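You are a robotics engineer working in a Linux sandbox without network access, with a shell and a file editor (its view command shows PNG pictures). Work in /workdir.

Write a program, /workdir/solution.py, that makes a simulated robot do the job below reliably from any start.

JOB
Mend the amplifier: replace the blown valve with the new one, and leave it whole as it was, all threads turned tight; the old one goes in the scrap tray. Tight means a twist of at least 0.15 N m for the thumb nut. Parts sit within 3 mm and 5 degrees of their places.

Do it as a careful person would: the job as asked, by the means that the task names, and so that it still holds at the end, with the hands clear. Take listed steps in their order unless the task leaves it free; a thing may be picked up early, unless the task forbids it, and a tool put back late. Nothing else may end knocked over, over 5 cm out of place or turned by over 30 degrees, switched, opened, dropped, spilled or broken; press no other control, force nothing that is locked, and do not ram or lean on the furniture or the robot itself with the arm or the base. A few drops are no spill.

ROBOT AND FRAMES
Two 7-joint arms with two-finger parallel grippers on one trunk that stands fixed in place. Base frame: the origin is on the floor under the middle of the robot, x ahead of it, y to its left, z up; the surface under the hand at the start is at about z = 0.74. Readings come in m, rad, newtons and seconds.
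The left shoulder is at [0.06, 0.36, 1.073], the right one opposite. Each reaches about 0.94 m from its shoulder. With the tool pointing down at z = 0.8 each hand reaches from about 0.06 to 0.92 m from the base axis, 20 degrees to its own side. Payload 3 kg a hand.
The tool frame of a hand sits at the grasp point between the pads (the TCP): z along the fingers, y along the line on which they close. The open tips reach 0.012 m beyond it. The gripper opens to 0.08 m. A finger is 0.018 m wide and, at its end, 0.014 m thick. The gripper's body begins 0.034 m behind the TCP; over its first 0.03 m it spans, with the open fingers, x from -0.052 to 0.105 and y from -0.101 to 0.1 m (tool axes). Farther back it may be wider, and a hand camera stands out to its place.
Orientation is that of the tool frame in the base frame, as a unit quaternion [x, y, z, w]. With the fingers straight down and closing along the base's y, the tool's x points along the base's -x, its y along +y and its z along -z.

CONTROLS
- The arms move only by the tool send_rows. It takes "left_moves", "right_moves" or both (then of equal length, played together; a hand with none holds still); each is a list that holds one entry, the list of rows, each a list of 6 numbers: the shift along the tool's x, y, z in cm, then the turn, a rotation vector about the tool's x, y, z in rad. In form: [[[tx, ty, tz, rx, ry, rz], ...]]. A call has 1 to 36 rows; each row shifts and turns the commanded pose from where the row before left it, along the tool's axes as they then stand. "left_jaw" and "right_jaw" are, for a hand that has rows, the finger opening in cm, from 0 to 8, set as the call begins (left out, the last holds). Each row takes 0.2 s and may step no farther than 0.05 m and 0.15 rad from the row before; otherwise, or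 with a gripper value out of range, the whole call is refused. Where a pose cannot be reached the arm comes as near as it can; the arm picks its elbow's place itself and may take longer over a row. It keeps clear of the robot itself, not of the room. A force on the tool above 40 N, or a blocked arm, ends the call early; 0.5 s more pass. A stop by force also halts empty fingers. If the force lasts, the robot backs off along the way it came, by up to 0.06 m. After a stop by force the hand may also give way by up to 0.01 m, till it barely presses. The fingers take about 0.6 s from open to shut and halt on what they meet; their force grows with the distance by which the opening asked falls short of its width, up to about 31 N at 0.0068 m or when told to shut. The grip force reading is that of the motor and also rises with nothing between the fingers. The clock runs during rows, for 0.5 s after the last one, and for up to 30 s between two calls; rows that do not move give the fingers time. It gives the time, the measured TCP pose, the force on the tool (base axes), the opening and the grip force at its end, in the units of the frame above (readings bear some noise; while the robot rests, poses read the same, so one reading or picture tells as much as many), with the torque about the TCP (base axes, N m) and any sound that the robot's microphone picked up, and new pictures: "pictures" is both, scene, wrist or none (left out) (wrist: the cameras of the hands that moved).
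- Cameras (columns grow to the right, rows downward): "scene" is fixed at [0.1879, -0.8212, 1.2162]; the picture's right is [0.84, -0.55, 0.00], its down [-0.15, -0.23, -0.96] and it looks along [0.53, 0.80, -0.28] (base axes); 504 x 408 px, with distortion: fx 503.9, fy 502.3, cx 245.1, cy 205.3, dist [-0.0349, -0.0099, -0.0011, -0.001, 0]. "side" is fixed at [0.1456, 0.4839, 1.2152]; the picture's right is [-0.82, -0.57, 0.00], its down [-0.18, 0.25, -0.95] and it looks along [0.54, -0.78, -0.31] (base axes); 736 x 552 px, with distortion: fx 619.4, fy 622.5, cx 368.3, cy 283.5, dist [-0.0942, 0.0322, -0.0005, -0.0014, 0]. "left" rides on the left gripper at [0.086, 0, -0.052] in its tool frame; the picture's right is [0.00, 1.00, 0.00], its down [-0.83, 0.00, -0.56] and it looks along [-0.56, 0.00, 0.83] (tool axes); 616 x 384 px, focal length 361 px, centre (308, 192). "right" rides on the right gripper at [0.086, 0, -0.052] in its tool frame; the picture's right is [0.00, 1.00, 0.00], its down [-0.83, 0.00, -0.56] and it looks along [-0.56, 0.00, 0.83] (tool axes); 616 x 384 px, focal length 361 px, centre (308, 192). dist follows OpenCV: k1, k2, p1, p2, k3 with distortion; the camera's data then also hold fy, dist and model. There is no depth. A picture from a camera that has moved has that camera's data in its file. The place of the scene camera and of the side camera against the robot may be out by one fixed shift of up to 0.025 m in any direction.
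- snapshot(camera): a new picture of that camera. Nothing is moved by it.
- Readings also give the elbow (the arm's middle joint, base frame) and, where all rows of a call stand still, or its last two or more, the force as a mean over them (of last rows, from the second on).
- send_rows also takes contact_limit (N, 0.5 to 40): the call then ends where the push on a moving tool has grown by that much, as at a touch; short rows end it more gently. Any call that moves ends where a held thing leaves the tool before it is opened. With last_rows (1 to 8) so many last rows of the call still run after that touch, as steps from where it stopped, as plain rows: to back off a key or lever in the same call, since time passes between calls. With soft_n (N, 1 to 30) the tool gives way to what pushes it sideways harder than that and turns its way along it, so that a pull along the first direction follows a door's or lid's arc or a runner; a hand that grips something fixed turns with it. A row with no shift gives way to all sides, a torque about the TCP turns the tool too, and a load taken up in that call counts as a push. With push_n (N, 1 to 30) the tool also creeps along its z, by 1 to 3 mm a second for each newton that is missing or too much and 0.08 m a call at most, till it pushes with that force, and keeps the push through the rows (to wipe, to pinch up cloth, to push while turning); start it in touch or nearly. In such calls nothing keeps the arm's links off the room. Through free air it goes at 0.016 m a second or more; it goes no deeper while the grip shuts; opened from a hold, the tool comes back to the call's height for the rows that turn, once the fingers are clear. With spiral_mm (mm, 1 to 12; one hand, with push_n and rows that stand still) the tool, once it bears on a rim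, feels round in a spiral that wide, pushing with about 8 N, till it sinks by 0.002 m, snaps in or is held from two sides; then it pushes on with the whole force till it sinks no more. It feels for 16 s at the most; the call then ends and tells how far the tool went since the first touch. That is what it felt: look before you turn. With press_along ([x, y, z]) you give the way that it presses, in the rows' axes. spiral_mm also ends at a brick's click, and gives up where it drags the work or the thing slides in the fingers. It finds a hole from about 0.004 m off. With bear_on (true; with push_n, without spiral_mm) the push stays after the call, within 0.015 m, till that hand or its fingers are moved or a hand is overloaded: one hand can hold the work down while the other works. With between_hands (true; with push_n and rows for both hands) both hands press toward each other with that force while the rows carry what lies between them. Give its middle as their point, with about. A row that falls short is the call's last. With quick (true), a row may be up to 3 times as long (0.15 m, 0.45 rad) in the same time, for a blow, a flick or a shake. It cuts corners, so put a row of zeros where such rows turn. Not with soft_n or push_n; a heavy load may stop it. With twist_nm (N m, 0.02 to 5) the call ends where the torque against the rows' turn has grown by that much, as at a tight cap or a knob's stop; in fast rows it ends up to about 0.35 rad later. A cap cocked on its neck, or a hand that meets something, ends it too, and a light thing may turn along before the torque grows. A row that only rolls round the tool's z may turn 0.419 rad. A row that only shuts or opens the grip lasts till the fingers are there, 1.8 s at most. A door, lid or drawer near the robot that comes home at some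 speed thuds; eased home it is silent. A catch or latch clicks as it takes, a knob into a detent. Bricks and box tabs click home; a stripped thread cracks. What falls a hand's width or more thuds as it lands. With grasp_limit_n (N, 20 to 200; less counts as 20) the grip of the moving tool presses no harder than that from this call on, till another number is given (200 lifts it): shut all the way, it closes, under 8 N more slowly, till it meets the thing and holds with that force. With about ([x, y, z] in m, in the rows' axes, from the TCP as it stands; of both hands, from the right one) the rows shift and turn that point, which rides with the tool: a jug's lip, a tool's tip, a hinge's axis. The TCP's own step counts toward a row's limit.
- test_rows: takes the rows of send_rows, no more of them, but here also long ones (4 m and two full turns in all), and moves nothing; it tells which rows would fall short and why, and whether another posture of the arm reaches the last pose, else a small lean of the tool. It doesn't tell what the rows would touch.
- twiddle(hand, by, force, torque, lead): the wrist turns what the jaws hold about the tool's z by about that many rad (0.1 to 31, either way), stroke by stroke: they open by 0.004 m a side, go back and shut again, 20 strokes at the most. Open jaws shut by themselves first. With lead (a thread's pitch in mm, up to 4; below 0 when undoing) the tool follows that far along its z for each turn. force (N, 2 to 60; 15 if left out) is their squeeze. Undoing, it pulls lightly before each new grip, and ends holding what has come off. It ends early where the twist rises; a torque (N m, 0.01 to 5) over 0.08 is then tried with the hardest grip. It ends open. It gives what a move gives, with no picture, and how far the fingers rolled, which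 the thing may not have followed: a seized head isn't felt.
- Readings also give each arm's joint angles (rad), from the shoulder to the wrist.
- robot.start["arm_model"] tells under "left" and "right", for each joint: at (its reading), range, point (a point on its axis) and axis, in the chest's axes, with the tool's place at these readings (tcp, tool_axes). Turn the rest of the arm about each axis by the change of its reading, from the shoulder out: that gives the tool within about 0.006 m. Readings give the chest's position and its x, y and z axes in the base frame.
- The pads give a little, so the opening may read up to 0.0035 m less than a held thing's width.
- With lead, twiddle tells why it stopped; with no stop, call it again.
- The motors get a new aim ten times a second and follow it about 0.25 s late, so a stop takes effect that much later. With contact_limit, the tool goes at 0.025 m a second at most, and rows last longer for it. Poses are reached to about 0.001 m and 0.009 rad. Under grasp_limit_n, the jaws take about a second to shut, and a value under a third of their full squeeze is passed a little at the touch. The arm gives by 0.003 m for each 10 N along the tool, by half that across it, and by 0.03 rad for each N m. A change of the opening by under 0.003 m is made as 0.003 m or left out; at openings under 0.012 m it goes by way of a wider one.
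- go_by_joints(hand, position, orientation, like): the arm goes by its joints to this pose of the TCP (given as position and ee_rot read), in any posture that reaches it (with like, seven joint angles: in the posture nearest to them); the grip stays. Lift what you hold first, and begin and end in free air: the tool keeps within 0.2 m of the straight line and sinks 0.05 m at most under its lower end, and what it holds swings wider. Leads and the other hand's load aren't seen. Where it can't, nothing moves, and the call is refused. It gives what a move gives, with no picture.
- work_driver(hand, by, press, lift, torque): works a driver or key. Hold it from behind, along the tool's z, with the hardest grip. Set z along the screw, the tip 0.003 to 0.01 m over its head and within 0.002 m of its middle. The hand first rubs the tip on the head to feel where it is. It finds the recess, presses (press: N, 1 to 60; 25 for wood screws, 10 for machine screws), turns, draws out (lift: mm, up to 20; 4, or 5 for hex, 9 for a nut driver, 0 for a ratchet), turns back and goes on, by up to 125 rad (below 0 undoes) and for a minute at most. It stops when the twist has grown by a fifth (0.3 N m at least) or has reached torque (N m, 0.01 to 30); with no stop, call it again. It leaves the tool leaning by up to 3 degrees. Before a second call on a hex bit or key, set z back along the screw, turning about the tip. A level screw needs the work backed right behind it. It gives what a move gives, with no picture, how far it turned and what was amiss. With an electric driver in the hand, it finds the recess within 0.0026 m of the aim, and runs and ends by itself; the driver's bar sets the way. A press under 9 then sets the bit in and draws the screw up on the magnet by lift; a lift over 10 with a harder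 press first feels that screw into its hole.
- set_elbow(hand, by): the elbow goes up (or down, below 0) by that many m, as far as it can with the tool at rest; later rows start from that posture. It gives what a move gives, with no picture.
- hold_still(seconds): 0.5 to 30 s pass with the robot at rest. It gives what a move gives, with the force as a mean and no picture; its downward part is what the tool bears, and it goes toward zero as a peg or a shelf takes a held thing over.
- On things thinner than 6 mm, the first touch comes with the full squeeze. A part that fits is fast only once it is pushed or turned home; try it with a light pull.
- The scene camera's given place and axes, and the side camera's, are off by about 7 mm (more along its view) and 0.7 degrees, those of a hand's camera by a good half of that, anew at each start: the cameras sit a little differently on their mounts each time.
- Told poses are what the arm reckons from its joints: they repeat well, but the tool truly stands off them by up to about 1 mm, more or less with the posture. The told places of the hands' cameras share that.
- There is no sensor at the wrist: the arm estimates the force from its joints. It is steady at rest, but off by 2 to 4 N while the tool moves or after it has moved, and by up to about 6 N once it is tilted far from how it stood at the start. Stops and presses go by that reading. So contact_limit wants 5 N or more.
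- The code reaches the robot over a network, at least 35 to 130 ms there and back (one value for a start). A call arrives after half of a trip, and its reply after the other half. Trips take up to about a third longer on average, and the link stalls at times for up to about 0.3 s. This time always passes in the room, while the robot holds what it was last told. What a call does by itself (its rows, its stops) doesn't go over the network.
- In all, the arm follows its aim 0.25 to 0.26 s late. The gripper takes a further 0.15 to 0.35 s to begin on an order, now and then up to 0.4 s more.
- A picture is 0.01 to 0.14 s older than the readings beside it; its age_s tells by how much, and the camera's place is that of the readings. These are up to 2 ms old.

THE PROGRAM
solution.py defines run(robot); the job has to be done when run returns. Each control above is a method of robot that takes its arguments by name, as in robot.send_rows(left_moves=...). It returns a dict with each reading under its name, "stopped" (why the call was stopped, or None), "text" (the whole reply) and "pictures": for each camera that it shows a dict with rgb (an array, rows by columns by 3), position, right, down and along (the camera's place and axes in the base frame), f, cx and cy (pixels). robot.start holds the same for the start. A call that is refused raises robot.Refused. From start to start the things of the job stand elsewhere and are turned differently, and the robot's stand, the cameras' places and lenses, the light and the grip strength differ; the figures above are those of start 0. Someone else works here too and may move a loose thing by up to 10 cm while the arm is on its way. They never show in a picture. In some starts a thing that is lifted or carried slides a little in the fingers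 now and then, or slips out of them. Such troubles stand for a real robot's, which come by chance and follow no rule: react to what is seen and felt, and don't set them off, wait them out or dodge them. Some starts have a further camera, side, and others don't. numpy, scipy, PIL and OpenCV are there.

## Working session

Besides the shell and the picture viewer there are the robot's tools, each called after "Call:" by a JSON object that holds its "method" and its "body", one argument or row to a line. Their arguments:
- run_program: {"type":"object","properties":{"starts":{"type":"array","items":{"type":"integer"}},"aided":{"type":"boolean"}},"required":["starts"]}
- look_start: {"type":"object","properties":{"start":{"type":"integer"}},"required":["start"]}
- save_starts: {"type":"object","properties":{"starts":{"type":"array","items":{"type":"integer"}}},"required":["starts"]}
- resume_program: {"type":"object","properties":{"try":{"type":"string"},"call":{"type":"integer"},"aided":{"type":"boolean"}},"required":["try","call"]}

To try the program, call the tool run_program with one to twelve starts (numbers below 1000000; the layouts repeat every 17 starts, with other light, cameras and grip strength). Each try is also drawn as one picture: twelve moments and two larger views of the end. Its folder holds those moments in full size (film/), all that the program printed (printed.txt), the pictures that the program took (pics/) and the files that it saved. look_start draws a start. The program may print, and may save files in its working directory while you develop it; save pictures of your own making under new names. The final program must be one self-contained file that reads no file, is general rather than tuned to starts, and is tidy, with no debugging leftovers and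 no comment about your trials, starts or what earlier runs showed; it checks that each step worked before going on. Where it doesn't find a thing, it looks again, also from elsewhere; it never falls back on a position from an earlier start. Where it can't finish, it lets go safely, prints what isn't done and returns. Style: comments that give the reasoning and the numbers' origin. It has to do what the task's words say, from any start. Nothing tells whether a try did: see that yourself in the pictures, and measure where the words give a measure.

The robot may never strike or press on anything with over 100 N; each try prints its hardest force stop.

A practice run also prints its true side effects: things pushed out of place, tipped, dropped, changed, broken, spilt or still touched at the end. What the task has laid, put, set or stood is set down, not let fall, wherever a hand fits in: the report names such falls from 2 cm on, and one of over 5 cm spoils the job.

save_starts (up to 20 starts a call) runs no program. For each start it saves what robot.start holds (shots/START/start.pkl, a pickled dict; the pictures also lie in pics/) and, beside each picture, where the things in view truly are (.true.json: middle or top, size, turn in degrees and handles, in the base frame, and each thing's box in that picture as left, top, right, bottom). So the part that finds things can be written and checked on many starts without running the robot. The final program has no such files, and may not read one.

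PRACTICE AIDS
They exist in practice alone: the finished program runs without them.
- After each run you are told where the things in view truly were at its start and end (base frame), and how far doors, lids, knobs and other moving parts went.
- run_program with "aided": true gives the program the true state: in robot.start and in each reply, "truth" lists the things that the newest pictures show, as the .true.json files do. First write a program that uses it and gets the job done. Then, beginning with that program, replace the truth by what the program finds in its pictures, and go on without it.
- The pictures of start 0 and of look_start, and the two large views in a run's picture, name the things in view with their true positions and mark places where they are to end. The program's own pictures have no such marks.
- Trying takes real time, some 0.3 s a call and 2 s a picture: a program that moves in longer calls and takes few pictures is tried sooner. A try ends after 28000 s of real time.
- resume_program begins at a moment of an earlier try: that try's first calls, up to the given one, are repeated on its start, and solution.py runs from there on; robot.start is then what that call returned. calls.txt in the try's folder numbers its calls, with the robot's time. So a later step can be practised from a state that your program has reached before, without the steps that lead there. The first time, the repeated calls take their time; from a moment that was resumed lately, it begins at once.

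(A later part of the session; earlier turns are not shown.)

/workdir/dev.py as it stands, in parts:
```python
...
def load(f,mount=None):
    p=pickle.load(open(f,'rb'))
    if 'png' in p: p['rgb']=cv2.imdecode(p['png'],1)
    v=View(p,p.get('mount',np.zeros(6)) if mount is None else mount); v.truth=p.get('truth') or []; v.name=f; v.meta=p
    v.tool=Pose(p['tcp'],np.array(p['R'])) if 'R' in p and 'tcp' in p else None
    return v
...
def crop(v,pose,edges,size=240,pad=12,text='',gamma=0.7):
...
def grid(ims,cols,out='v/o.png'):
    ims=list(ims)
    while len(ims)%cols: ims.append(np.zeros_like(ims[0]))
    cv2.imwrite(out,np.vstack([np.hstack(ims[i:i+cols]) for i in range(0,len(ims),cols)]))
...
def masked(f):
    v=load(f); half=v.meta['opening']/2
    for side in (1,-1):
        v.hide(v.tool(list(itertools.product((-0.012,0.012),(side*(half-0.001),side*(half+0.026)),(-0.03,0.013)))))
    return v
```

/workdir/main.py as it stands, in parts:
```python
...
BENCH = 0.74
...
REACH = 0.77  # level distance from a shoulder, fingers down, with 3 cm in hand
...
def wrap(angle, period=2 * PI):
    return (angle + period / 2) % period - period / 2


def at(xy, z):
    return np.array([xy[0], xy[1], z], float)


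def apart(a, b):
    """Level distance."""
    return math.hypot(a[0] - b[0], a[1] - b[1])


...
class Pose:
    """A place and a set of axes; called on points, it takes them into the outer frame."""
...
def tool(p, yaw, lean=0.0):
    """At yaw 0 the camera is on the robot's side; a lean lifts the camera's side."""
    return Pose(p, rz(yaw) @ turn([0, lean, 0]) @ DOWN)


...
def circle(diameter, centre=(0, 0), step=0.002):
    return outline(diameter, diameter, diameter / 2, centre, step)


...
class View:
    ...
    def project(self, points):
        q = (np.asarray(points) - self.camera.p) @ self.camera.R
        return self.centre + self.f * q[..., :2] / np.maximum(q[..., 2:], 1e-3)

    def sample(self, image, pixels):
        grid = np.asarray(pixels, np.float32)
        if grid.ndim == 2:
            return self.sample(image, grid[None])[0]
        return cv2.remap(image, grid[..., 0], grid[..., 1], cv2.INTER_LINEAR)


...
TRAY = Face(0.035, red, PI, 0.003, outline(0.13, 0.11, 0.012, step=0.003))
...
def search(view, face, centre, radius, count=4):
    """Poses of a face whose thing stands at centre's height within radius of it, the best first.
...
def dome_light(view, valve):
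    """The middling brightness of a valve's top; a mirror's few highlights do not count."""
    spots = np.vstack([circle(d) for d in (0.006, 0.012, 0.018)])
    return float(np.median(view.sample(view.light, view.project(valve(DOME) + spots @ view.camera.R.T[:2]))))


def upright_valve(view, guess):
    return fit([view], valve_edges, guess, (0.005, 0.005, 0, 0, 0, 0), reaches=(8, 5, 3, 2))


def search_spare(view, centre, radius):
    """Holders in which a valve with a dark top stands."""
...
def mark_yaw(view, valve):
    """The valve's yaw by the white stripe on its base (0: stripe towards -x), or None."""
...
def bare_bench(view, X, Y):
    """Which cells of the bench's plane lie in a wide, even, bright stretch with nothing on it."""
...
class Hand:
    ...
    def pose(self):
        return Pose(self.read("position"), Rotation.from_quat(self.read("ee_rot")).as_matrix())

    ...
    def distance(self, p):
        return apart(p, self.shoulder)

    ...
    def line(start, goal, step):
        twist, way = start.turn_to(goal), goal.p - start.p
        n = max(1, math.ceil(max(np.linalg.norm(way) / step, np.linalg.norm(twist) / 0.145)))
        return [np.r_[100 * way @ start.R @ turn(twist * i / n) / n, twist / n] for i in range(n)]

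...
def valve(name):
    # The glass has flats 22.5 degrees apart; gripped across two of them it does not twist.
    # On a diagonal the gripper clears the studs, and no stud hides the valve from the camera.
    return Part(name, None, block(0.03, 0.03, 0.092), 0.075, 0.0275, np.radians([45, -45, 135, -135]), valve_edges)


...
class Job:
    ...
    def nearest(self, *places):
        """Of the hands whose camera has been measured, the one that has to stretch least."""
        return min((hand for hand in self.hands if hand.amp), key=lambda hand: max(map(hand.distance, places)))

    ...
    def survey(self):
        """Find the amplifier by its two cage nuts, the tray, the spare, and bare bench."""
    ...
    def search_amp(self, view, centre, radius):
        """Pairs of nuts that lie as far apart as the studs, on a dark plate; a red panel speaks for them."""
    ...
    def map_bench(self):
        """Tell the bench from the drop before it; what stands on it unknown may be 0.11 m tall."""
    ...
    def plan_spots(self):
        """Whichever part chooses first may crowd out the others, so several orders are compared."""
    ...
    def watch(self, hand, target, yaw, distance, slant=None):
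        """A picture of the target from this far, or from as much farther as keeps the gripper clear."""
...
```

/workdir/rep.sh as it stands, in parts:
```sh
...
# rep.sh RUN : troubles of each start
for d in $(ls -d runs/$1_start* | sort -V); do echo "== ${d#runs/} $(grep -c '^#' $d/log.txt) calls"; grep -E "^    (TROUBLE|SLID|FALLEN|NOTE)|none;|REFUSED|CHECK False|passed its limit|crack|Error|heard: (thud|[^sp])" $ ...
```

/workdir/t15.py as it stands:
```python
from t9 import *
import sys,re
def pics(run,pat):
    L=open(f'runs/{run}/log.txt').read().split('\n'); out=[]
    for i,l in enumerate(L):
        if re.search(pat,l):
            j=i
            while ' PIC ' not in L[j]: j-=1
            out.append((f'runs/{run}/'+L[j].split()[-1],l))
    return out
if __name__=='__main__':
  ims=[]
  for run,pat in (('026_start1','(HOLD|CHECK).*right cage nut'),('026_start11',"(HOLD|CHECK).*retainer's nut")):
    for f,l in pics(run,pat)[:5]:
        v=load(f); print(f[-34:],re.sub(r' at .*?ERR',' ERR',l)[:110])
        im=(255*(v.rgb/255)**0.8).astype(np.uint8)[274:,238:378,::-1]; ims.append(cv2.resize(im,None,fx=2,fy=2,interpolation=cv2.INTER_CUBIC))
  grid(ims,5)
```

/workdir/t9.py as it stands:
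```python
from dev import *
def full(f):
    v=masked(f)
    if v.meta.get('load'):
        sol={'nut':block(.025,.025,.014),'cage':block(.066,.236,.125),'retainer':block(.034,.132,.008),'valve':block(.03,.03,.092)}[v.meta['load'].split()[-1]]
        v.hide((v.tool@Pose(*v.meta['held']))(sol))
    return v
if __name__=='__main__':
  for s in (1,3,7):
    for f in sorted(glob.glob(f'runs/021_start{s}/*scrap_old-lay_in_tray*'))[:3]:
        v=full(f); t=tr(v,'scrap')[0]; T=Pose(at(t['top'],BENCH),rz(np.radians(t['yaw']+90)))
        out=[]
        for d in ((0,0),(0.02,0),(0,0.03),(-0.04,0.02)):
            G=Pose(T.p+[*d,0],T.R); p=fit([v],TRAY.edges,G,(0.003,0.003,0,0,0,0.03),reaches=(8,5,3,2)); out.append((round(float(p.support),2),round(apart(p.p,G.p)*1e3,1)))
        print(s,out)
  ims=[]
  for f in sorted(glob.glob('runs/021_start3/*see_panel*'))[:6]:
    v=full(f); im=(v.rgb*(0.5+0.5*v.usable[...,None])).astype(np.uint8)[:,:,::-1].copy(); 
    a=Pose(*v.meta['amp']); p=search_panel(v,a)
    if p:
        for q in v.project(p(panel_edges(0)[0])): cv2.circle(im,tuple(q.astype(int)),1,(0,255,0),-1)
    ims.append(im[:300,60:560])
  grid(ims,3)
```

View /workdir/v/o.png

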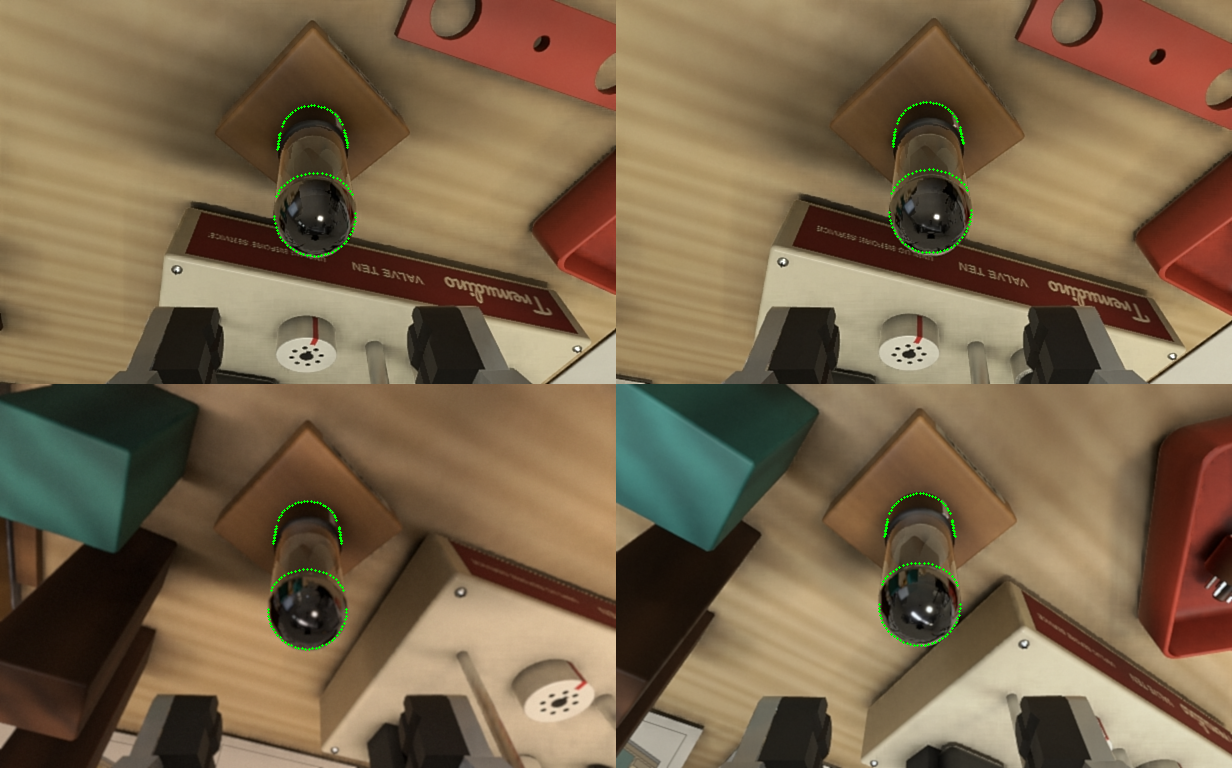

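```bash
cd /workdir; sed -n 487,517p runs/026_start4/log.txt | grep -E "PIC|TROUBLE" ; cat > t16.py <<'EOF'
from t15 import *
ims=[]
import os
for n in range(55,61):
    f=glob.glob(f'runs/026_start4/p{n:03d}*')[0]
    v=masked(f); t=[t for t in tr(v,'valve') if t['centre'][2]<0.8][0]; c=at(t['centre'],SPARE_FOOT)
    val=upright_valve(v,Pose(c)); m=mark_yaw(v,val)
    print(f,val.support,m,v.tool.yaw,t['yaw'])
    ims.append(crop(v,val,valve_edges,400,text=f'{n} {val.support:.2f}'))
grid(ims,3)
EOF
python3 t16.py
```

```text
#475 t=715 PIC p055_right_views-watch.pkl
#482 t=724 PIC p056_right_views-watch.pkl
#489 t=736 PIC p057_right_views-watch.pkl
#496 t=748 PIC p058_right_views-watch.pkl
#503 t=757 PIC p059_right_views-watch.pkl
    TROUBLE the mark of the new valve is not to be seen
runs/026_start4/p055_right_views-watch.pkl 0.6626331676136363 None 0.003999994666679467 -118.0
runs/026_start4/p056_right_views-watch.pkl 0.8423866965553978 None 1.2998027828210559 -118.0
runs/026_start4/p057_right_views-watch.pkl 0.8338065407492897 None -1.296996054756734 -118.0
runs/026_start4/p058_right_views-watch.pkl 0.774098066850142 None 2.6075174567630968 -118.0
runs/026_start4/p059_right_views-watch.pkl 0.7230889753861861 None -2.6011904644780315 -118.0
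runs/026_start4/p060_right_views-watch.pkl 0.6969912442294034 -0.4700288805130093 0.3010450407978935 -118.0
```

View /workdir/v/o.png

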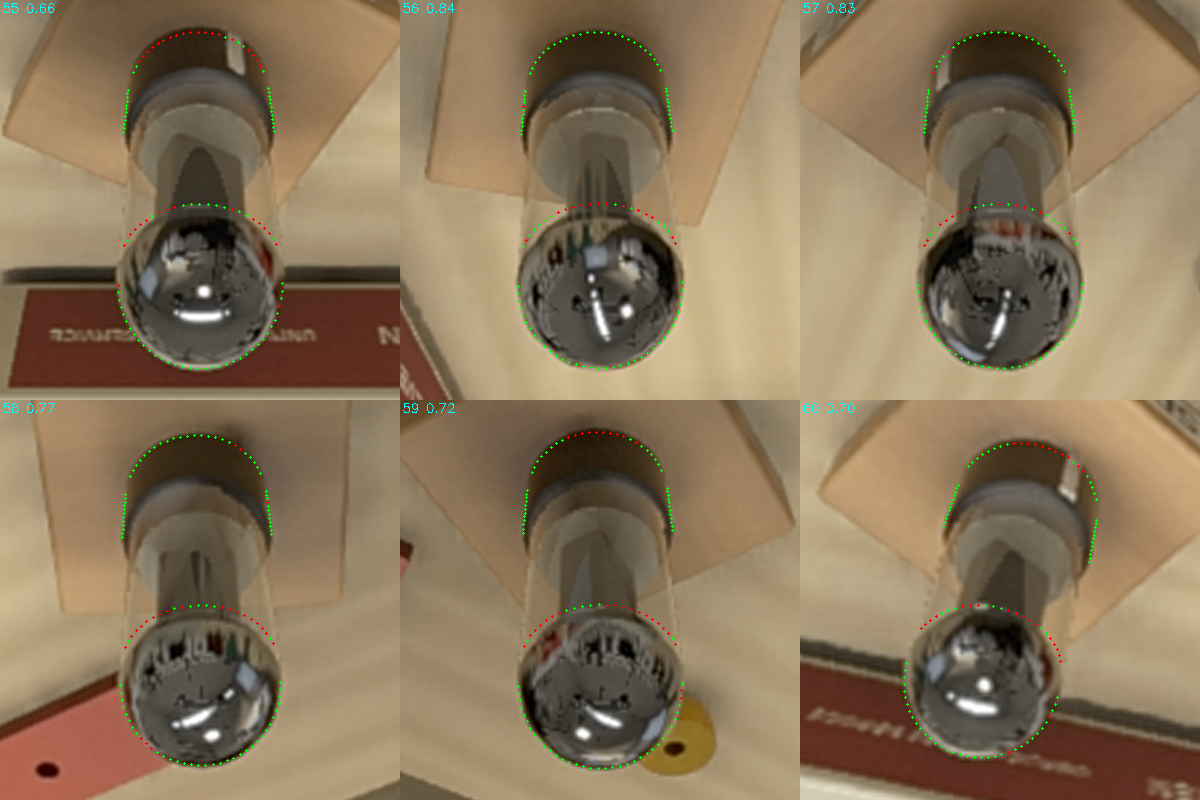

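```bash
cd /workdir; cat > t17.py <<'EOF'
from t15 import *
import pickle,os
# collect read_mark pictures
S=[]
for f in sorted(glob.glob('runs/02[0-6]_start*/p*views-watch.pkl')):
    p=pickle.load(open(f,'rb'))
    if 'read_mark' not in p['where']: continue
    S.append(f)
print(len(S)); pickle.dump(S,open('marks.pkl','wb'))
EOF
python3 t17.py; cat > t18.py <<'EOF'
from t15 import *
S=pickle.load(open('marks.pkl','rb'))
D=[]
for f in S:
    v=masked(f); T=tr(v,'valve')
    if not T: continue
    c=v.camera; 
    t=min(T,key=lambda t:np.linalg.norm(v.project(np.array(t['centre']))-v.centre))
    if t['tilt']>3: continue
    g=Pose(np.array(t['centre'])-0.046*UP); val=upright_valve(v,g)
    eye=v.camera.p-val.p; ty=np.radians(t['yaw']+90); rel=np.degrees(wrap(ty+PI-math.atan2(eye[1],eye[0])))
    D.append((f,val.p,ty,rel,val.support,g.p))
pickle.dump(D,open('marks2.pkl','wb'))
# vertical profile of the stripe for frontal views
prof=[]
for f,p,ty,rel,sup,g in D:
    if abs(rel)<15:
        v=masked(f); z=np.arange(0.010,0.040,0.001); a=ty+PI
        best=max((v.sample(v.light,v.project(p+np.stack([BASE_R*np.cos(b)+0*z,BASE_R*np.sin(b)+0*z,z],1))) for b in a+np.radians(np.arange(-6,7,2))),key=lambda x:x[10:18].mean())
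        prof.append(best/best[10:18].mean())
print(len(D),len(prof)); P=np.array(prof)
for q in (5,50,95): print(q,np.percentile(P,q,axis=0).round(1).tolist())
EOF
python3 t18.py
```

```text
111
111 48
5 [0.20000000298023224, 0.20000000298023224, 0.20000000298023224, 0.30000001192092896, 0.4000000059604645, 0.6000000238418579, 0.800000011920929, 0.800000011920929, 0.800000011920929, 0.8999999761581421, 0.8999999761581421, 0.8999999761581421, 1.0, 1.0, 1.0, 1.0, 1.0, 1.0, 1.0, 0.800000011920929, 0.5, 0.4000000059604645, 0.30000001192092896, 0.30000001192092896, 0.30000001192092896, 0.30000001192092896, 0.4000000059604645, 0.4000000059604645, 0.4000000059604645, 0.5]
50 [0.6000000238418579, 0.6000000238418579, 0.6000000238418579, 0.6000000238418579, 0.699999988079071, 0.800000011920929, 0.800000011920929, 0.8999999761581421, 0.8999999761581421, 0.8999999761581421, 0.8999999761581421, 1.0, 1.0, 1.0, 1.0, 1.0, 1.0, 1.100000023841858, 1.100000023841858, 1.100000023841858, 0.8999999761581421, 0.6000000238418579, 0.5, 0.4000000059604645, 0.5, 0.5, 0.6000000238418579, 0.6000000238418579, 0.6000000238418579, 0.6000000238418579]
95 [1.0, 0.8999999761581421, 0.8999999761581421, 0.8999999761581421, 0.800000011920929, 0.800000011920929, 0.8999999761581421, 0.8999999761581421, 1.0, 1.0, 1.0, 1.0, 1.0, 1.0, 1.0, 1.0, 1.100000023841858, 1.100000023841858, 1.2000000476837158, 1.2000000476837158, 1.2999999523162842, 1.2000000476837158, 0.8999999761581421, 0.6000000238418579, 0.6000000238418579, 0.6000000238418579, 0.699999988079071, 0.699999988079071, 0.800000011920929, 0.800000011920929]
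```

```bash
cd /workdir; cat > t19.py <<'EOF'
from t15 import *
D=pickle.load(open('marks2.pkl','rb'))
def mk(view,valve,zs,thr=1.4,R=BASE_R):
    eye = view.camera.p - valve.p
    a = math.atan2(eye[1], eye[0]) + np.radians(np.arange(-75, 76))
    rings = [valve.p + np.stack([R * np.cos(a), R * np.sin(a), 0 * a + z], 1) for z in zs]
    light = np.min(view.sample(view.light, view.project(np.array(rings))), 0)
    flank = np.maximum(light[:-30], light[30:])
    i = int(np.argmax((light[15:-15] + 5) / (flank + 5)))
    ratio=(light[i + 15] + 5)/(flank[i] + 5)
    weight = np.maximum(light[i:i + 31] - (light[i + 15] + flank[i]) / 2, 0)
    return wrap(float(weight @ a[i:i + 31] / (weight.sum()+1e-9)) + PI),ratio
V=[masked(d[0]) for d in D]
for zs in ((0.019,0.023,0.027,0.031),(0.018,0.021,0.024,0.027),(0.019,0.022,0.025)):
    rows=[]
    for v,(f,p,ty,rel,sup,g) in zip(V,D):
        m,r=mk(v,Pose(p),zs); rows.append((rel,np.degrees(wrap(m-ty)),r,p[2]>0.77))
    R=np.array(rows); vis=abs(R[:,0])<55; hid=abs(R[:,0])>70; fr=abs(R[:,0])<20
    print(zs,'vis ratio min',np.sort(R[vis,2])[:6].round(2),'hidden max',np.sort(R[hid,2])[-4:].round(2))
    for s in (0,1): print('  seated',s,'err',np.sort(R[fr&(R[:,3]==s),1]).round(1).tolist())
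    print('  oblique',R[vis&~fr][:,:2].round(0).tolist())
EOF
python3 t19.py
```

```text
(0.019, 0.023, 0.027, 0.031) vis ratio min [1.1  1.12 1.13 1.14 1.15 1.15] hidden max [1.   1.   1.01 1.01]
  seated 0 err [-1.3, -1.1, -1.0, -1.0, -0.6, -0.5, -0.3, -0.2, -0.2, -0.2, -0.1, -0.0, 0.0, 0.1, 0.1, 0.2, 0.2, 0.3, 0.3, 0.6, 0.8, 1.3, 1.3, 1.5, 1.6, 1.7, 1.8, 2.1, 2.4, 3.2, 3.4, 3.7, 4.0, 5.2]
  seated 1 err [-1.7, -1.2, -1.2, -0.7, -0.6, -0.4, -0.3, -0.3, 0.1, 0.1, 0.3, 0.5, 0.6, 0.8]
  oblique [[-29.0, -0.0], [46.0, 1.0], [-29.0, 2.0], [46.0, 2.0], [-29.0, 2.0], [-29.0, 2.0], [46.0, 0.0], [-29.0, 2.0], [46.0, 3.0], [-29.0, 2.0], [-29.0, -1.0], [46.0, -0.0], [-29.0, -2.0], [-29.0, 0.0], [-29.0, 1.0], [46.0, 2.0], [-29.0, 1.0], [46.0, 1.0], [-29.0, 0.0], [46.0, 1.0], [-29.0, 0.0], [46.0, 1.0], [-29.0, 0.0], [46.0, 1.0], [-29.0, 2.0], [46.0, 1.0], [-29.0, 1.0], [46.0, -0.0], [-29.0, 2.0], [46.0, 2.0], [-29.0, 1.0], [46.0, 2.0], [-29.0, -0.0], [-29.0, 1.0], [46.0, 1.0], [-23.0, -0.0], [-23.0, 1.0], [22.0, -0.0]]
(0.018, 0.021, 0.024, 0.027) vis ratio min [1.27 1.32 1.39 1.4  1.44 1.48] hidden max [0.99 1.   1.   1.01]
  seated 0 err [-0.7, -0.4, -0.4, -0.3, -0.3, -0.3, -0.2, -0.2, -0.1, 0.0, 0.0, 0.2, 0.3, 0.4, 0.4, 0.5, 0.6, 0.6, 0.6, 0.7, 0.8, 0.8, 0.9, 0.9, 0.9, 0.9, 1.0, 1.0, 1.0, 1.1, 1.1, 1.2, 1.2, 1.3]
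  seated 1 err [-0.7, -0.5, -0.4, -0.3, -0.3, -0.2, -0.1, 0.0, 0.1, 0.2, 0.4, 0.5, 0.6, 1.1]
  oblique [[-29.0, -1.0], [46.0, 4.0], [-29.0, -1.0], [46.0, 5.0], [-29.0, -1.0], [-29.0, -1.0], [46.0, 3.0], [-29.0, -2.0], [46.0, 5.0], [-29.0, -1.0], [-29.0, -1.0], [46.0, 5.0], [-29.0, -1.0], [-29.0, -1.0], [-29.0, -1.0], [46.0, 4.0], [-29.0, -1.0], [46.0, 4.0], [-29.0, -1.0], [46.0, 4.0], [-29.0, -2.0], [46.0, 4.0], [-29.0, -1.0], [46.0, 5.0], [-29.0, -1.0], [46.0, 5.0], [-29.0, -2.0], [46.0, 5.0], [-29.0, -1.0], [46.0, 5.0], [-29.0, -1.0], [46.0, 4.0], [-29.0, -1.0], [-29.0, -1.0], [46.0, 4.0], [-23.0, 0.0], [-23.0, -1.0], [22.0, 1.0]]
(0.019, 0.022, 0.025) vis ratio min [1.24 1.3  1.32 1.33 1.34 1.4 ] hidden max [1.   1.   1.01 1.01]
  seated 0 err [-0.6, -0.4, -0.4, -0.2, -0.2, -0.2, -0.2, -0.1, -0.1, -0.0, 0.0, 0.2, 0.2, 0.4, 0.4, 0.4, 0.5, 0.6, 0.7, 0.7, 0.8, 0.9, 0.9, 0.9, 0.9, 0.9, 1.0, 1.0, 1.1, 1.1, 1.1, 1.2, 1.2, 1.3]
  seated 1 err [-0.7, -0.5, -0.4, -0.3, -0.3, -0.1, -0.1, -0.0, 0.1, 0.2, 0.3, 0.5, 0.6, 1.1]
  oblique [[-29.0, -2.0], [46.0, 4.0], [-29.0, -1.0], [46.0, 5.0], [-29.0, -1.0], [-29.0, -2.0], [46.0, 3.0], [-29.0, -2.0], [46.0, 5.0], [-29.0, -1.0], [-29.0, -1.0], [46.0, 5.0], [-29.0, -1.0], [-29.0, -1.0], [-29.0, -1.0], [46.0, 3.0], [-29.0, -1.0], [46.0, 4.0], [-29.0, -1.0], [46.0, 4.0], [-29.0, -2.0], [46.0, 4.0], [-29.0, -1.0], [46.0, 5.0], [-29.0, -1.0], [46.0, 5.0], [-29.0, -2.0], [46.0, 5.0], [-29.0, -1.0], [46.0, 4.0], [-29.0, -1.0], [46.0, 4.0], [-29.0, -1.0], [-29.0, -1.0], [46.0, 4.0], [-23.0, 0.0], [-23.0, -1.0], [22.0, 1.0]]
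```

```bash
cd /workdir; cat > t20.py <<'EOF'
from t15 import *
import os
runs=[os.path.basename(d) for d in sorted(glob.glob('runs/02[0-6]_start*')) if os.path.exists(d+'/log.txt')]
rows=[]
for r in runs:
    for f,l in [x for x in pics(r,'SIGHT new valve') if 'fetch.pkl' in x[0]][:2]:
        v=masked(f); T=[t for t in tr(v,'valve') if t['centre'][2]<0.8]
        if not T: continue
        c=at(T[0]['centre'],SPARE_FOOT); val=upright_valve(v,Pose(c))
        fs=[]
        for d in 0.03,0.06,0.1:
            for a in np.arange(8)*PI/4:
                g=upright_valve(v,Pose(c+rz(a)@[d,0,0])); fs.append((round(float(g.support),2),round(dome_light(v,g))))
        print(r,round(float(val.support),2),round(dome_light(v,val)),((val.p-c)*1e3).round(1)[:2],'none' in l,sorted(fs)[-2:])
EOF
python3 t20.py
```

```text
020_start0 0.66 33 [1.4 2.2] False [(0.34, 143), (0.4, 148)]
020_start2 0.72 44 [ 0.4 -0.9] False [(0.21, 17), (0.31, 139)]
020_start6 0.62 38 [-0.6  1. ] False [(0.27, 132), (0.29, 38)]
022_start1 0.59 32 [ 1.5 -0.5] False [(0.33, 165), (0.45, 0)]
022_start13 0.62 47 [-1.   0.3] True [(0.27, 64), (0.33, 87)]
022_start13 0.58 47 [-0.6  0.5] False [(0.28, 64), (0.34, 79)]
022_start3 0.64 39 [-0.2 -0.8] False [(0.39, 27), (0.4, 65)]
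022_start4 0.64 46 [0.5 1.1] True [(0.27, 151), (0.29, 138)]
022_start4 0.62 44 [0.7 1.1] True [(0.28, 118), (0.32, 47)]
022_start7 0.66 40 [ 0.1 -0.1] False [(0.35, 113), (0.41, 122)]
026_start1 0.6 24 [ 2.1 -0.1] False [(0.33, 0), (0.34, 28)]
026_start10 0.59 46 [1.2 1.3] False [(0.41, 59), (0.41, 100)]
026_start11 0.69 27 [ 0.9 -0.5] False [(0.33, 132), (0.34, 42)]
026_start12 0.73 47 [-1.3 -1.2] False [(0.33, 49), (0.36, 79)]
026_start13 0.48 48 [-0.7  0.8] True [(0.29, 95), (0.32, 78)]
026_start13 0.64 50 [-1.2  0.4] False [(0.3, 83), (0.32, 101)]
026_start15 0.68 62 [ 1.  -0.3] False [(0.35, 41), (0.35, 71)]
026_start3 0.64 39 [-0.5 -1.3] False [(0.4, 137), (0.47, 75)]
026_start4 0.46 43 [0.9 1.4] True [(0.24, 172), (0.31, 66)]
026_start4 0.64 45 [0.5 0.9] True [(0.29, 133), (0.31, 178)]
026_start5 0.61 35 [-1.4 -0. ] True [(0.26, 62), (0.28, 95)]
026_start5 0.61 38 [-1.3  0.2] False [(0.25, 64), (0.25, 133)]
026_start8 0.7 37 [-0.  -0.3] False [(0.32, 122), (0.36, 30)]
026_start9 0.71 35 [ 0.  -1.6] False [(0.35, 128), (0.4, 36)]
```

```bash
cd /workdir; cat t8.py; grep -n -E "SPOT|TROUBLE" runs/026_start3/log.txt | head -30 | cut -c1-150; ls runs/026_start3 | grep -E "survey|panel|watch" | head -20
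```

```text
from dev import *
import sys,time
class R: 
    Refused=KeyError
    start={f'{h}_{k}':v for h in('left','right') for k,v in (('position',[0,0,1]),('ee_rot',[0,1,0,0]))}
ims=[]
for s in (0,1,2,3,4,6,7,10):
    j=Job(R()); X,Y=j.X,j.Y; t0=time.time()
    fs=sorted(glob.glob(f'runs/020_start{s}/p*survey.pkl')); acc=np.zeros((*X.shape,3)); wsum=np.zeros(X.shape); T={}
    for f in fs:
        v=masked(f); j.bare|=bare_bench(v,X,Y)
        for t in v.truth: T['sp' if t['name']=='valve' and t['centre'][2]<0.8 else t['name']]=t
        px=v.project(np.stack([X,Y,0*X+BENCH],-1)); w=v.sample(v.usable,px)/(0.003+(X-v.camera.p[0])**2+(Y-v.camera.p[1])**2)**4
        acc+=v.sample(v.rgb,px)*w[...,None]; wsum+=w
    import os
    if not os.path.exists(f'v/b{s}.pkl'):
        best={}
        for f in fs:
            v=masked(f); m=at(v.tool.p+[0.15,0,0],BENCH)
            for key,found in (('a',j.search_amp(v,m,0.35)),('t',[t for t in search(v,TRAY,m,0.35) if t.score>0.55]),('s',search_spare(v,m,0.35))):
                if found and (key not in best or found[0].score>best[key].score): best[key]=found[0]
        pickle.dump(best,open(f'v/b{s}.pkl','wb'))
    b=pickle.load(open(f'v/b{s}.pkl','rb')); j.amp,j.tray.pose,j.spare.pose=b['a'],b['t'],b['s']; t0=time.time()
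    for p in j.parts:
        if p.seated: p.pose=j.amp@p.seat
    for h in j.hands:
        if min(h.distance(p.pose.p) for p in j.cage_nuts)<REACH: h.amp=j.amp
    j.map_bench()
    im=(acc/np.maximum(wsum,1e-9)[...,None])[:,:,::-1].astype(np.uint8).copy(); im=cv2.resize(im,None,fx=2.5,fy=2.5)
    P=lambda p:(int((p[1]+0.7)*500),int((p[0]-0.2)*500))
    b=cv2.resize((j.inland>0).astype(np.uint8),None,fx=2.5,fy=2.5,interpolation=0); cv2.drawContours(im,cv2.findContours(b,cv2.RETR_LIST,cv2.CHAIN_APPROX_NONE)[0],-1,(0,255,0),1)
    for p in j.clutter: cv2.circle(im,P(p),1,(255,0,255),-1)
    j.plan_spots()
    for p in (j.retainer,*j.nuts,j.cage):
        h=j.nearest(p.pose.p)
        cv2.polylines(im,[cv2.convexHull(np.array([P(q) for q in p.spot(p.solid)]))],True,(255,0,0) if h.side>0 else (0,0,255),2); cv2.line(im,P(p.pose.p),P(p.spot.p),(255,255,0),1)
    h=j.nearest(j.tray.pose.p,j.amp.p); j.old.held=tool((0,0,0.075),0).inv()
    for p in (j.cage,j.retainer,*j.nuts): p.pose=p.spot
    L=j.laying_poses(h,j.old); cv2.line(im,P(L[0].p),P(L[0]((0,0,-0.27))),(0,255,255),2)
    print(s,len(L),round(time.time()-t0,1),[round(j.nearest(j.amp(p.seat.p)).distance(p.spot.p),2) for p in (j.cage,j.retainer,*j.nuts)])
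    im=im[::-1,::-1][:,130:630].copy(); cv2.putText(im,str(s),(5,20),0,0.7,(0,255,255),2); ims.append(im)
grid(ims,3)
72:    SPOT cage [0.5, 0.19, 0.74] 1.57
73:    SPOT retainer [0.6, -0.03, 0.74] -0.0
74:    SPOT right cage nut [0.39, 0.32, 0.74] -0.0
75:    TROUBLE there is no room for the left cage nut
76:    SPOT retainer [0.6, -0.03, 0.74] -0.0
77:    SPOT cage [0.5, 0.19, 0.74] 1.57
78:    SPOT right cage nut [0.39, 0.32, 0.74] -0.0
79:    TROUBLE there is no room for the left cage nut
80:    SPOT retainer [0.6, -0.03, 0.74] -0.0
81:    SPOT right cage nut [0.5, 0.18, 0.74] -0.0
82:    SPOT left cage nut [0.43, 0.17, 0.74] -0.0
83:    SPOT retainer's nut [0.44, 0.23, 0.74] -0.0
84:    TROUBLE there is no room for the cage
85:    TROUBLE there is no room on the bench for the parts
170:    SPOT cage [0.5, 0.19, 0.74] 1.57
171:    SPOT retainer [0.6, -0.04, 0.74] 0.0
172:    SPOT right cage nut [0.39, 0.32, 0.74] 0.0
173:    TROUBLE there is no room for the left cage nut
174:    SPOT retainer [0.6, -0.04, 0.74] 0.0
175:    SPOT cage [0.5, 0.19, 0.74] 1.57
176:    SPOT right cage nut [0.39, 0.32, 0.74] 0.0
177:    TROUBLE there is no room for the left cage nut
178:    SPOT retainer [0.6, -0.04, 0.74] 0.0
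179:    SPOT right cage nut [0.56, 0.14, 0.74] 0.0
180:    SPOT left cage nut [0.5, 0.17, 0.74] 0.0
181:    SPOT retainer's nut [0.56, 0.05, 0.74] 0.0
182:    SPOT cage [0.42, 0.27, 0.74] 0.0
p000_left_prepare-survey.pkl
p001_left_prepare-survey.pkl
p002_right_prepare-survey.pkl
p003_right_prepare-survey.pkl
p016_right_views-watch.pkl
p017_right_views-watch.pkl
p018_right_views-watch.pkl
p019_right_views-watch.pkl
p020_left_prepare-survey.pkl
p021_left_prepare-survey.pkl
p022_right_prepare-survey.pkl
p023_right_prepare-survey.pkl
p036_right_views-watch.pkl
p037_right_views-watch.pkl
p056_right_views-watch.pkl
p057_right_views-watch.pkl
p060_right_views-watch.pkl
p062_right_views-watch.pkl
p064_right_views-watch.pkl
p065_right_views-watch.pkl
```

```bash
cd /workdir; cat > t21.py <<'EOF'
from dev import *
import sys,time,os
class R: 
    Refused=KeyError
    start={f'{h}_{k}':v for h in('left','right') for k,v in (('position',[0,0,1]),('ee_rot',[0,1,0,0]))}
def build(run):
    j=Job(R()); X,Y=j.X,j.Y
    fs=sorted(glob.glob(f'runs/{run}/p00*survey.pkl')); acc=np.zeros((*X.shape,3)); wsum=np.zeros(X.shape)
    for f in fs:
        v=masked(f); j.bare|=bare_bench(v,X,Y)
        px=v.project(np.stack([X,Y,0*X+BENCH],-1)); w=v.sample(v.usable,px)/(0.003+(X-v.camera.p[0])**2+(Y-v.camera.p[1])**2)**4
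        acc+=v.sample(v.rgb,px)*w[...,None]; wsum+=w
    if not os.path.exists(f'v/b{run}.pkl'):
        best={}
        for f in fs:
            v=masked(f); m=at(v.tool.p+[0.15,0,0],BENCH)
            for key,found in (('a',j.search_amp(v,m,0.35)),('t',[t for t in search(v,TRAY,m,0.35) if t.score>0.55]),('s',search_spare(v,m,0.35))):
                if found and (key not in best or found[0].score>best[key].score): best[key]=found[0]
        pickle.dump(best,open(f'v/b{run}.pkl','wb'))
    b=pickle.load(open(f'v/b{run}.pkl','rb')); j.amp,j.tray.pose,j.spare.pose=b['a'],b['t'],b['s']
    for p in j.parts:
        if p.seated: p.pose=j.amp@p.seat
    for h in j.hands:
        if min(h.distance(p.pose.p) for p in j.cage_nuts)<REACH: h.amp=j.amp
    j.map_bench()
    return j,(acc/np.maximum(wsum,1e-9)[...,None])[:,:,::-1].astype(np.uint8).copy()
def draw(run,k=2.5):
    j,im=build(run); im=cv2.resize(im,None,fx=k,fy=k)
    P=lambda p:(int((p[1]+0.7)*200*k),int((p[0]-0.2)*200*k))
    for m,c in ((j.inland>0,(0,255,0)),(j.bare,(255,255,255))):
        b=cv2.resize(m.astype(np.uint8),None,fx=k,fy=k,interpolation=0); cv2.drawContours(im,cv2.findContours(b,cv2.RETR_LIST,cv2.CHAIN_APPROX_NONE)[0],-1,c,1)
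    for p in j.clutter: cv2.circle(im,P(p),1,(255,0,255),-1)
    for h in j.hands: cv2.circle(im,P(h.shoulder),int(REACH*200*k),(255,0,0) if h.side>0 else (0,0,255),1)
    t0=time.time()
    try:
        j.plan_spots()
        for p in (j.retainer,*j.nuts,j.cage):
            h=j.nearest(p.pose.p,p.spot.p)
            cv2.polylines(im,[cv2.convexHull(np.array([P(q) for q in p.spot(p.solid)]))],True,(255,0,0) if h.side>0 else (0,0,255),2); cv2.line(im,P(p.pose.p),P(p.spot.p),(255,255,0),1)
        print(run,[h.name for h in j.hands if h.amp],round(time.time()-t0,1),[round(apart(p.pose.p,p.spot.p),2) for p in (j.cage,j.retainer,*j.nuts)],[round(float(p.spot.merit),3) for p in (j.cage,j.retainer,*j.nuts)])
    except Trouble as x: print(run,x)
    im=im[::-1,::-1][:,int(40*k):int(250*k)].copy(); cv2.putText(im,run,(5,20),0,0.6,(0,255,255),2); return im
if __name__=='__main__':
    grid([draw(r,3.3) for r in sys.argv[1:]],2)
EOF
python3 t21.py 026_start3 026_start14 026_start9 026_start12
```

```text
026_start3 there is no room on the bench for the parts
026_start14 ['left', 'right'] 3.1 [0.4, 0.16, 0.18, 0.18, 0.57] [-0.021, 0.009, 0.007, 0.007, -0.073]
026_start9 ['right'] 7.4 [0.38, 0.16, 0.64, 0.47, 0.61] [-0.016, 0.009, -0.039, -0.038, -0.055]
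026_start12 there is no room on the bench for the parts
```

View /workdir/v/o.png

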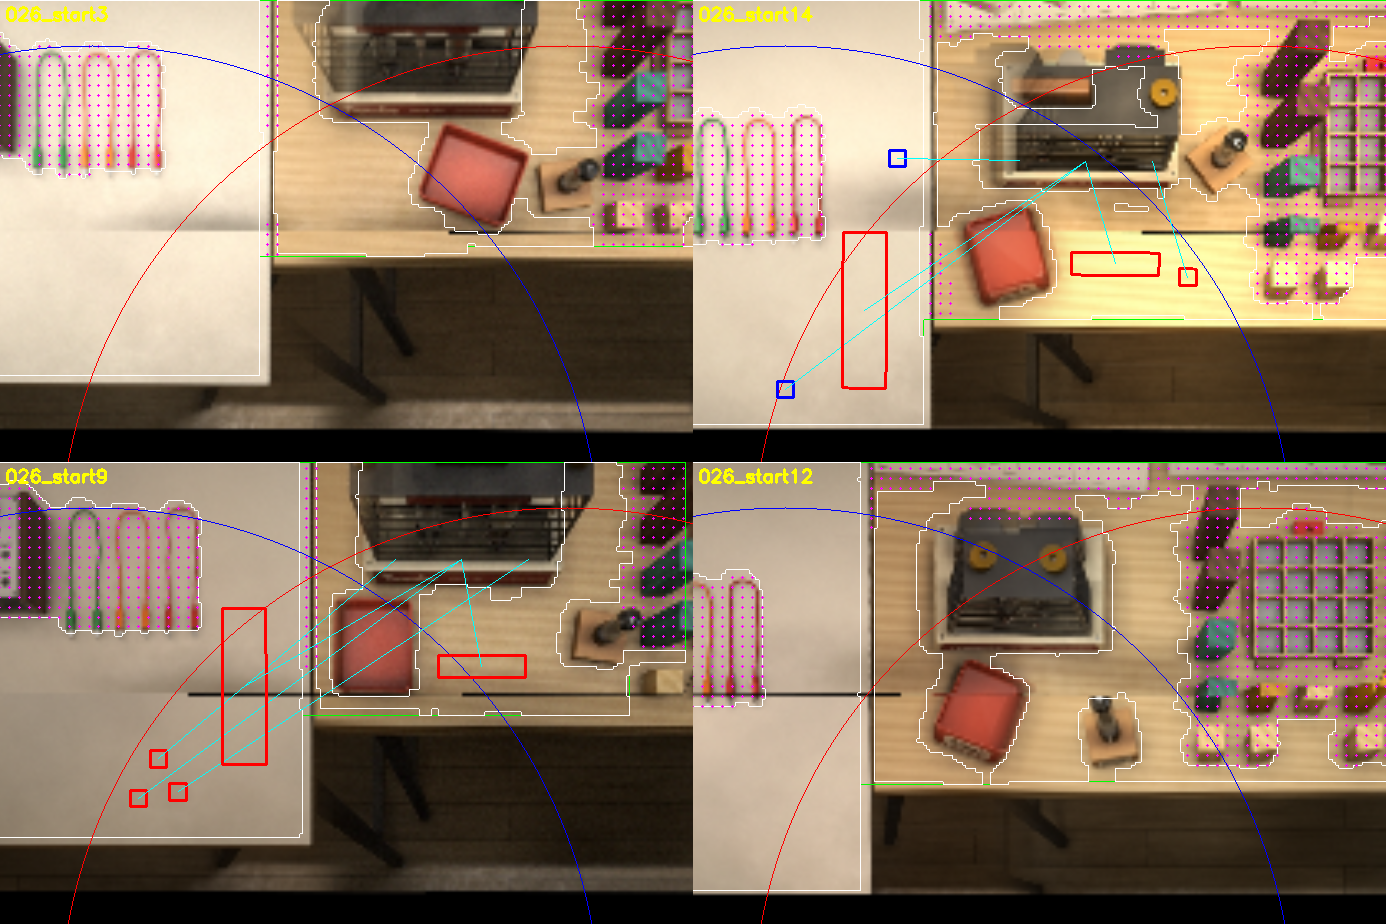

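```bash
cd /workdir; for s in 9 10; do echo == $s; grep -n -E "TROUBLE|FALLEN|SIGHT.*nut|SLID" runs/026_start$s/log.txt | sed -E 's/ at \[/ [/' | cut -c1-190 | head -42 | tail -36; done
```

```text
== 9
271:    TROUBLE the right hand did not get to [0.626 0.203 1.079]: out of reach
275:    FALLEN cage [0.5138, 0.2805, 0.8145] yaw 85.7 tilt 0.0 ERR [-0.2, 1.5, 0.5] yaw -0.3 truetilt 0
285:    TROUBLE the right hand did not get to [0.611 0.273 1.111]: out of reach
296:    TROUBLE the right hand did not get to [0.65  0.27  1.169]: out of reach
306:    TROUBLE the right hand did not get to [0.573 0.404 1.169]: out of reach
344:    SIGHT retainer's nut [0.7552, -0.1962, 0.895] yaw -0.0 tilt 0.0 ERR [0.2, -1.2, 0.0] yaw 0.0 truetilt 0
407:    SLID retainer's nut #383 pt>put_aside>set_down>carry>travel>lower z=0.945 d=[23.7, 25.5, 187.7] tilt -0->171 o=0.0
408:    TROUBLE the retainer's nut slipped out of the fingers
421:    FALLEN retainer's nut [0.4789, 0.0749, 0.7434] yaw -84.6 tilt 0.0
425:    SIGHT retainer's nut [0.4787, 0.075, 0.7434] yaw -0.0 tilt 0.0
432:    SIGHT retainer's nut [0.4786, 0.0753, 0.7434] yaw -0.0 tilt 0.0
461:    SIGHT retainer's nut [0.4923, 0.1061, 0.747] yaw -0.0 tilt 0.0 ERR [2.3, -4.9, 0.0] yaw 83.0 truetilt 180
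639:    SIGHT retainer's nut [0.4934, 0.104, 0.747] yaw -0.0 tilt 0.0 ERR [3.4, -7.0, 0.0] yaw 83.0 truetilt 180
646:    SIGHT retainer's nut none; truth [([0.49, 0.111, 0.747], 180), ([0.549, 0.099, 0.747], 0), ([0.56, -0.32, 0.747], 0)]
651:    SIGHT retainer's nut [0.4954, 0.1063, 0.747] yaw -0.0 tilt 0.0 ERR [5.4, -4.7, 0.0] yaw 83.0 truetilt 180
658:    SIGHT retainer's nut none; truth [([0.49, 0.111, 0.747], 180), ([0.561, 0.15, 0.747], 0), ([0.56, -0.32, 0.747], 0)]
663:    SIGHT retainer's nut [0.4954, 0.1064, 0.747] yaw -0.0 tilt 0.0 ERR [5.4, -4.6, 0.0] yaw 83.0 truetilt 180
670:    SIGHT retainer's nut none; truth [([0.49, 0.111, 0.747], 180), ([0.561, 0.15, 0.747], 0), ([0.56, -0.32, 0.747], 0)]
671:    TROUBLE could not pick up the retainer's nut
695:    FALLEN retainer's nut [0.5603, 0.1487, 0.747] yaw -0.0 tilt 0.0 ERR [-0.7, -1.3, 0.0] yaw -144.0 truetilt 0
699:    SIGHT retainer's nut [0.5604, 0.1494, 0.747] yaw -0.0 tilt 0.0 ERR [-0.6, -0.6, 0.0] yaw -144.0 truetilt 0
706:    SIGHT retainer's nut [0.5603, 0.1497, 0.747] yaw -0.0 tilt 0.0 ERR [-0.7, -0.3, 0.0] yaw -144.0 truetilt 0
717:    SLID retainer's nut #692 thread>bring_over_seat>carry>travel>move z=0.976 d=[0.3, 1.2, 4.2] tilt -0->-1 o=0.0234
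829:    TROUBLE the right hand did not get to [0.598 0.27  1.111]: out of reach
839:    TROUBLE the right hand did not get to [0.637 0.27  1.169]: out of reach
849:    TROUBLE the right hand did not get to [0.55  0.397 1.169]: out of reach
888:    SIGHT right cage nut [0.5594, -0.3204, 0.747] yaw -0.0 tilt 0.0 ERR [-0.6, -0.4, 0.0] yaw -166.0 truetilt 0
895:    SIGHT right cage nut [0.5596, -0.3207, 0.747] yaw -0.0 tilt 0.0 ERR [-0.4, -0.7, 0.0] yaw -166.0 truetilt 0
1000:    SIGHT left cage nut none; truth [([0.49, 0.111, 0.747], 180), ([0.755, -0.195, 0.895], 0), ([0.755, -0.296, 0.922], 0)]
1005:    SIGHT left cage nut [0.492, 0.1034, 0.747] yaw -0.0 tilt 0.0 ERR [2.0, -7.6, 0.0] yaw 83.0 truetilt 180
1011:    SIGHT left cage nut none; truth [([0.49, 0.111, 0.747], 180), ([0.755, -0.195, 0.895], 0), ([0.755, -0.296, 0.922], 0)]
1016:    SIGHT left cage nut [0.4901, 0.1066, 0.747] yaw -0.0 tilt 0.0 ERR [0.1, -4.4, 0.0] yaw 83.0 truetilt 180
1023:    SIGHT left cage nut none; truth [([0.49, 0.111, 0.747], 180), ([0.755, -0.195, 0.895], 0), ([0.755, -0.296, 0.922], 0)]
1028:    SIGHT left cage nut [0.49, 0.1067, 0.747] yaw -0.0 tilt 0.0 ERR [0.0, -4.3, 0.0] yaw 83.0 truetilt 180
1035:    SIGHT left cage nut none; truth [([0.49, 0.111, 0.747], 180), ([0.755, -0.195, 0.895], 0), ([0.755, -0.296, 0.922], 0)]
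1036:    TROUBLE could not pick up the left cage nut
== 10
407:    SIGHT retainer's nut [0.4393, 0.4006, 0.747] yaw -0.0 tilt 0.0 ERR [0.3, 0.6, 0.0] yaw 130.0 truetilt 0
471:    SLID blown valve #454 attempt>scrap_old>lay_in_tray>lower z=0.812 d=[-2.4, 1.4, -0.2] tilt -0->-1 o=0.027
572:    SIGHT retainer's nut [0.4388, 0.4, 0.747] yaw -0.0 tilt 0.0 ERR [-0.2, 0.0, 0.0] yaw 130.0 truetilt 0
579:    SIGHT retainer's nut [0.4383, 0.3999, 0.747] yaw -0.0 tilt 0.0 ERR [-0.7, -0.1, 0.0] yaw 130.0 truetilt 0
719:    TROUBLE the retainer's nut does not get tight
742:    SIGHT retainer's nut [0.6562, 0.005, 0.895] yaw -0.0 tilt 0.0 ERR [0.2, 0.0, 0.0] yaw -152.0 truetilt 0
800:    SIGHT right cage nut [0.3201, 0.3105, 0.747] yaw -0.0 tilt 0.0 ERR [1.1, 0.5, 0.0] yaw -164.0 truetilt 0
807:    SIGHT right cage nut [0.3198, 0.3112, 0.747] yaw -0.0 tilt 0.0 ERR [0.8, 1.2, 0.0] yaw -164.0 truetilt 0
832:    SLID right cage nut #801 d>bring_over_seat>carry>travel>rise>move z=0.973 d=[-0.3, -0.2, 2.2] tilt -0->0 o=0.0235
835:    TROUBLE the right cage nut slipped out of the fingers
847:    FALLEN right cage nut [0.4523, 0.1983, 0.7426] yaw -58.3 tilt 0.0
852:    SIGHT right cage nut [0.4518, 0.1992, 0.7426] yaw -0.0 tilt 0.0
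859:    SIGHT right cage nut none; truth []
865:    SIGHT right cage nut [0.4521, 0.1991, 0.7426] yaw -0.0 tilt 0.0
872:    SIGHT right cage nut none; truth []
878:    SIGHT right cage nut [0.4519, 0.1993, 0.7426] yaw -0.0 tilt 0.0
885:    SIGHT right cage nut none; truth []
886:    TROUBLE could not pick up the right cage nut
910:    FALLEN right cage nut [0.4521, 0.198, 0.7431] yaw -0.0 tilt 0.0
914:    SIGHT right cage nut [0.4522, 0.1989, 0.7431] yaw -0.0 tilt 0.0
921:    SIGHT right cage nut none; truth []
926:    SIGHT right cage nut [0.4519, 0.1991, 0.7431] yaw -0.0 tilt 0.0
933:    SIGHT right cage nut [0.4518, 0.1993, 0.7431] yaw -0.0 tilt 0.0
956:    SIGHT right cage nut none; truth [([0.656, 0.005, 0.895], 0), ([0.42, 0.34, 0.747], 0), ([0.432, 0.128, 0.747], 180)]
961:    SIGHT right cage nut [0.433, 0.1285, 0.7431] yaw -0.0 tilt 0.0 ERR [1.0, 0.5, -3.9] yaw 58.0 truetilt 180
967:    SIGHT right cage nut none; truth [([0.656, 0.005, 0.895], 0), ([0.42, 0.34, 0.747], 0), ([0.432, 0.128, 0.747], 180)]
968:    TROUBLE could not pick up the right cage nut
992:    FALLEN right cage nut [0.433, 0.1279, 0.743] yaw -0.0 tilt 0.0 ERR [1.0, -0.1, -4.0] yaw 58.0 truetilt 180
996:    SIGHT right cage nut [0.4333, 0.1285, 0.743] yaw -0.0 tilt 0.0 ERR [1.3, 0.5, -4.0] yaw 58.0 truetilt 180
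1003:    SIGHT right cage nut none; truth [([0.656, 0.005, 0.895], 0), ([0.42, 0.34, 0.747], 0), ([0.432, 0.128, 0.747], 180)]
1008:    SIGHT right cage nut [0.4328, 0.1283, 0.743] yaw -0.0 tilt 0.0 ERR [0.8, 0.3, -4.0] yaw 58.0 truetilt 180
1015:    SIGHT right cage nut none; truth [([0.656, 0.005, 0.895], 0), ([0.42, 0.34, 0.747], 0), ([0.432, 0.128, 0.747], 180)]
1020:    SIGHT right cage nut [0.433, 0.1287, 0.743] yaw -0.0 tilt 0.0 ERR [1.0, 0.7, -4.0] yaw 58.0 truetilt 180
1027:    SIGHT right cage nut none; truth [([0.656, 0.005, 0.895], 0), ([0.42, 0.34, 0.747], 0), ([0.432, 0.128, 0.747], 180)]
1028:    TROUBLE could not pick up the right cage nut
1052:    FALLEN right cage nut [0.4319, 0.1218, 0.7438] yaw -0.0 tilt 0.0 ERR [-0.1, -6.2, -3.2] yaw 58.0 truetilt 180
```

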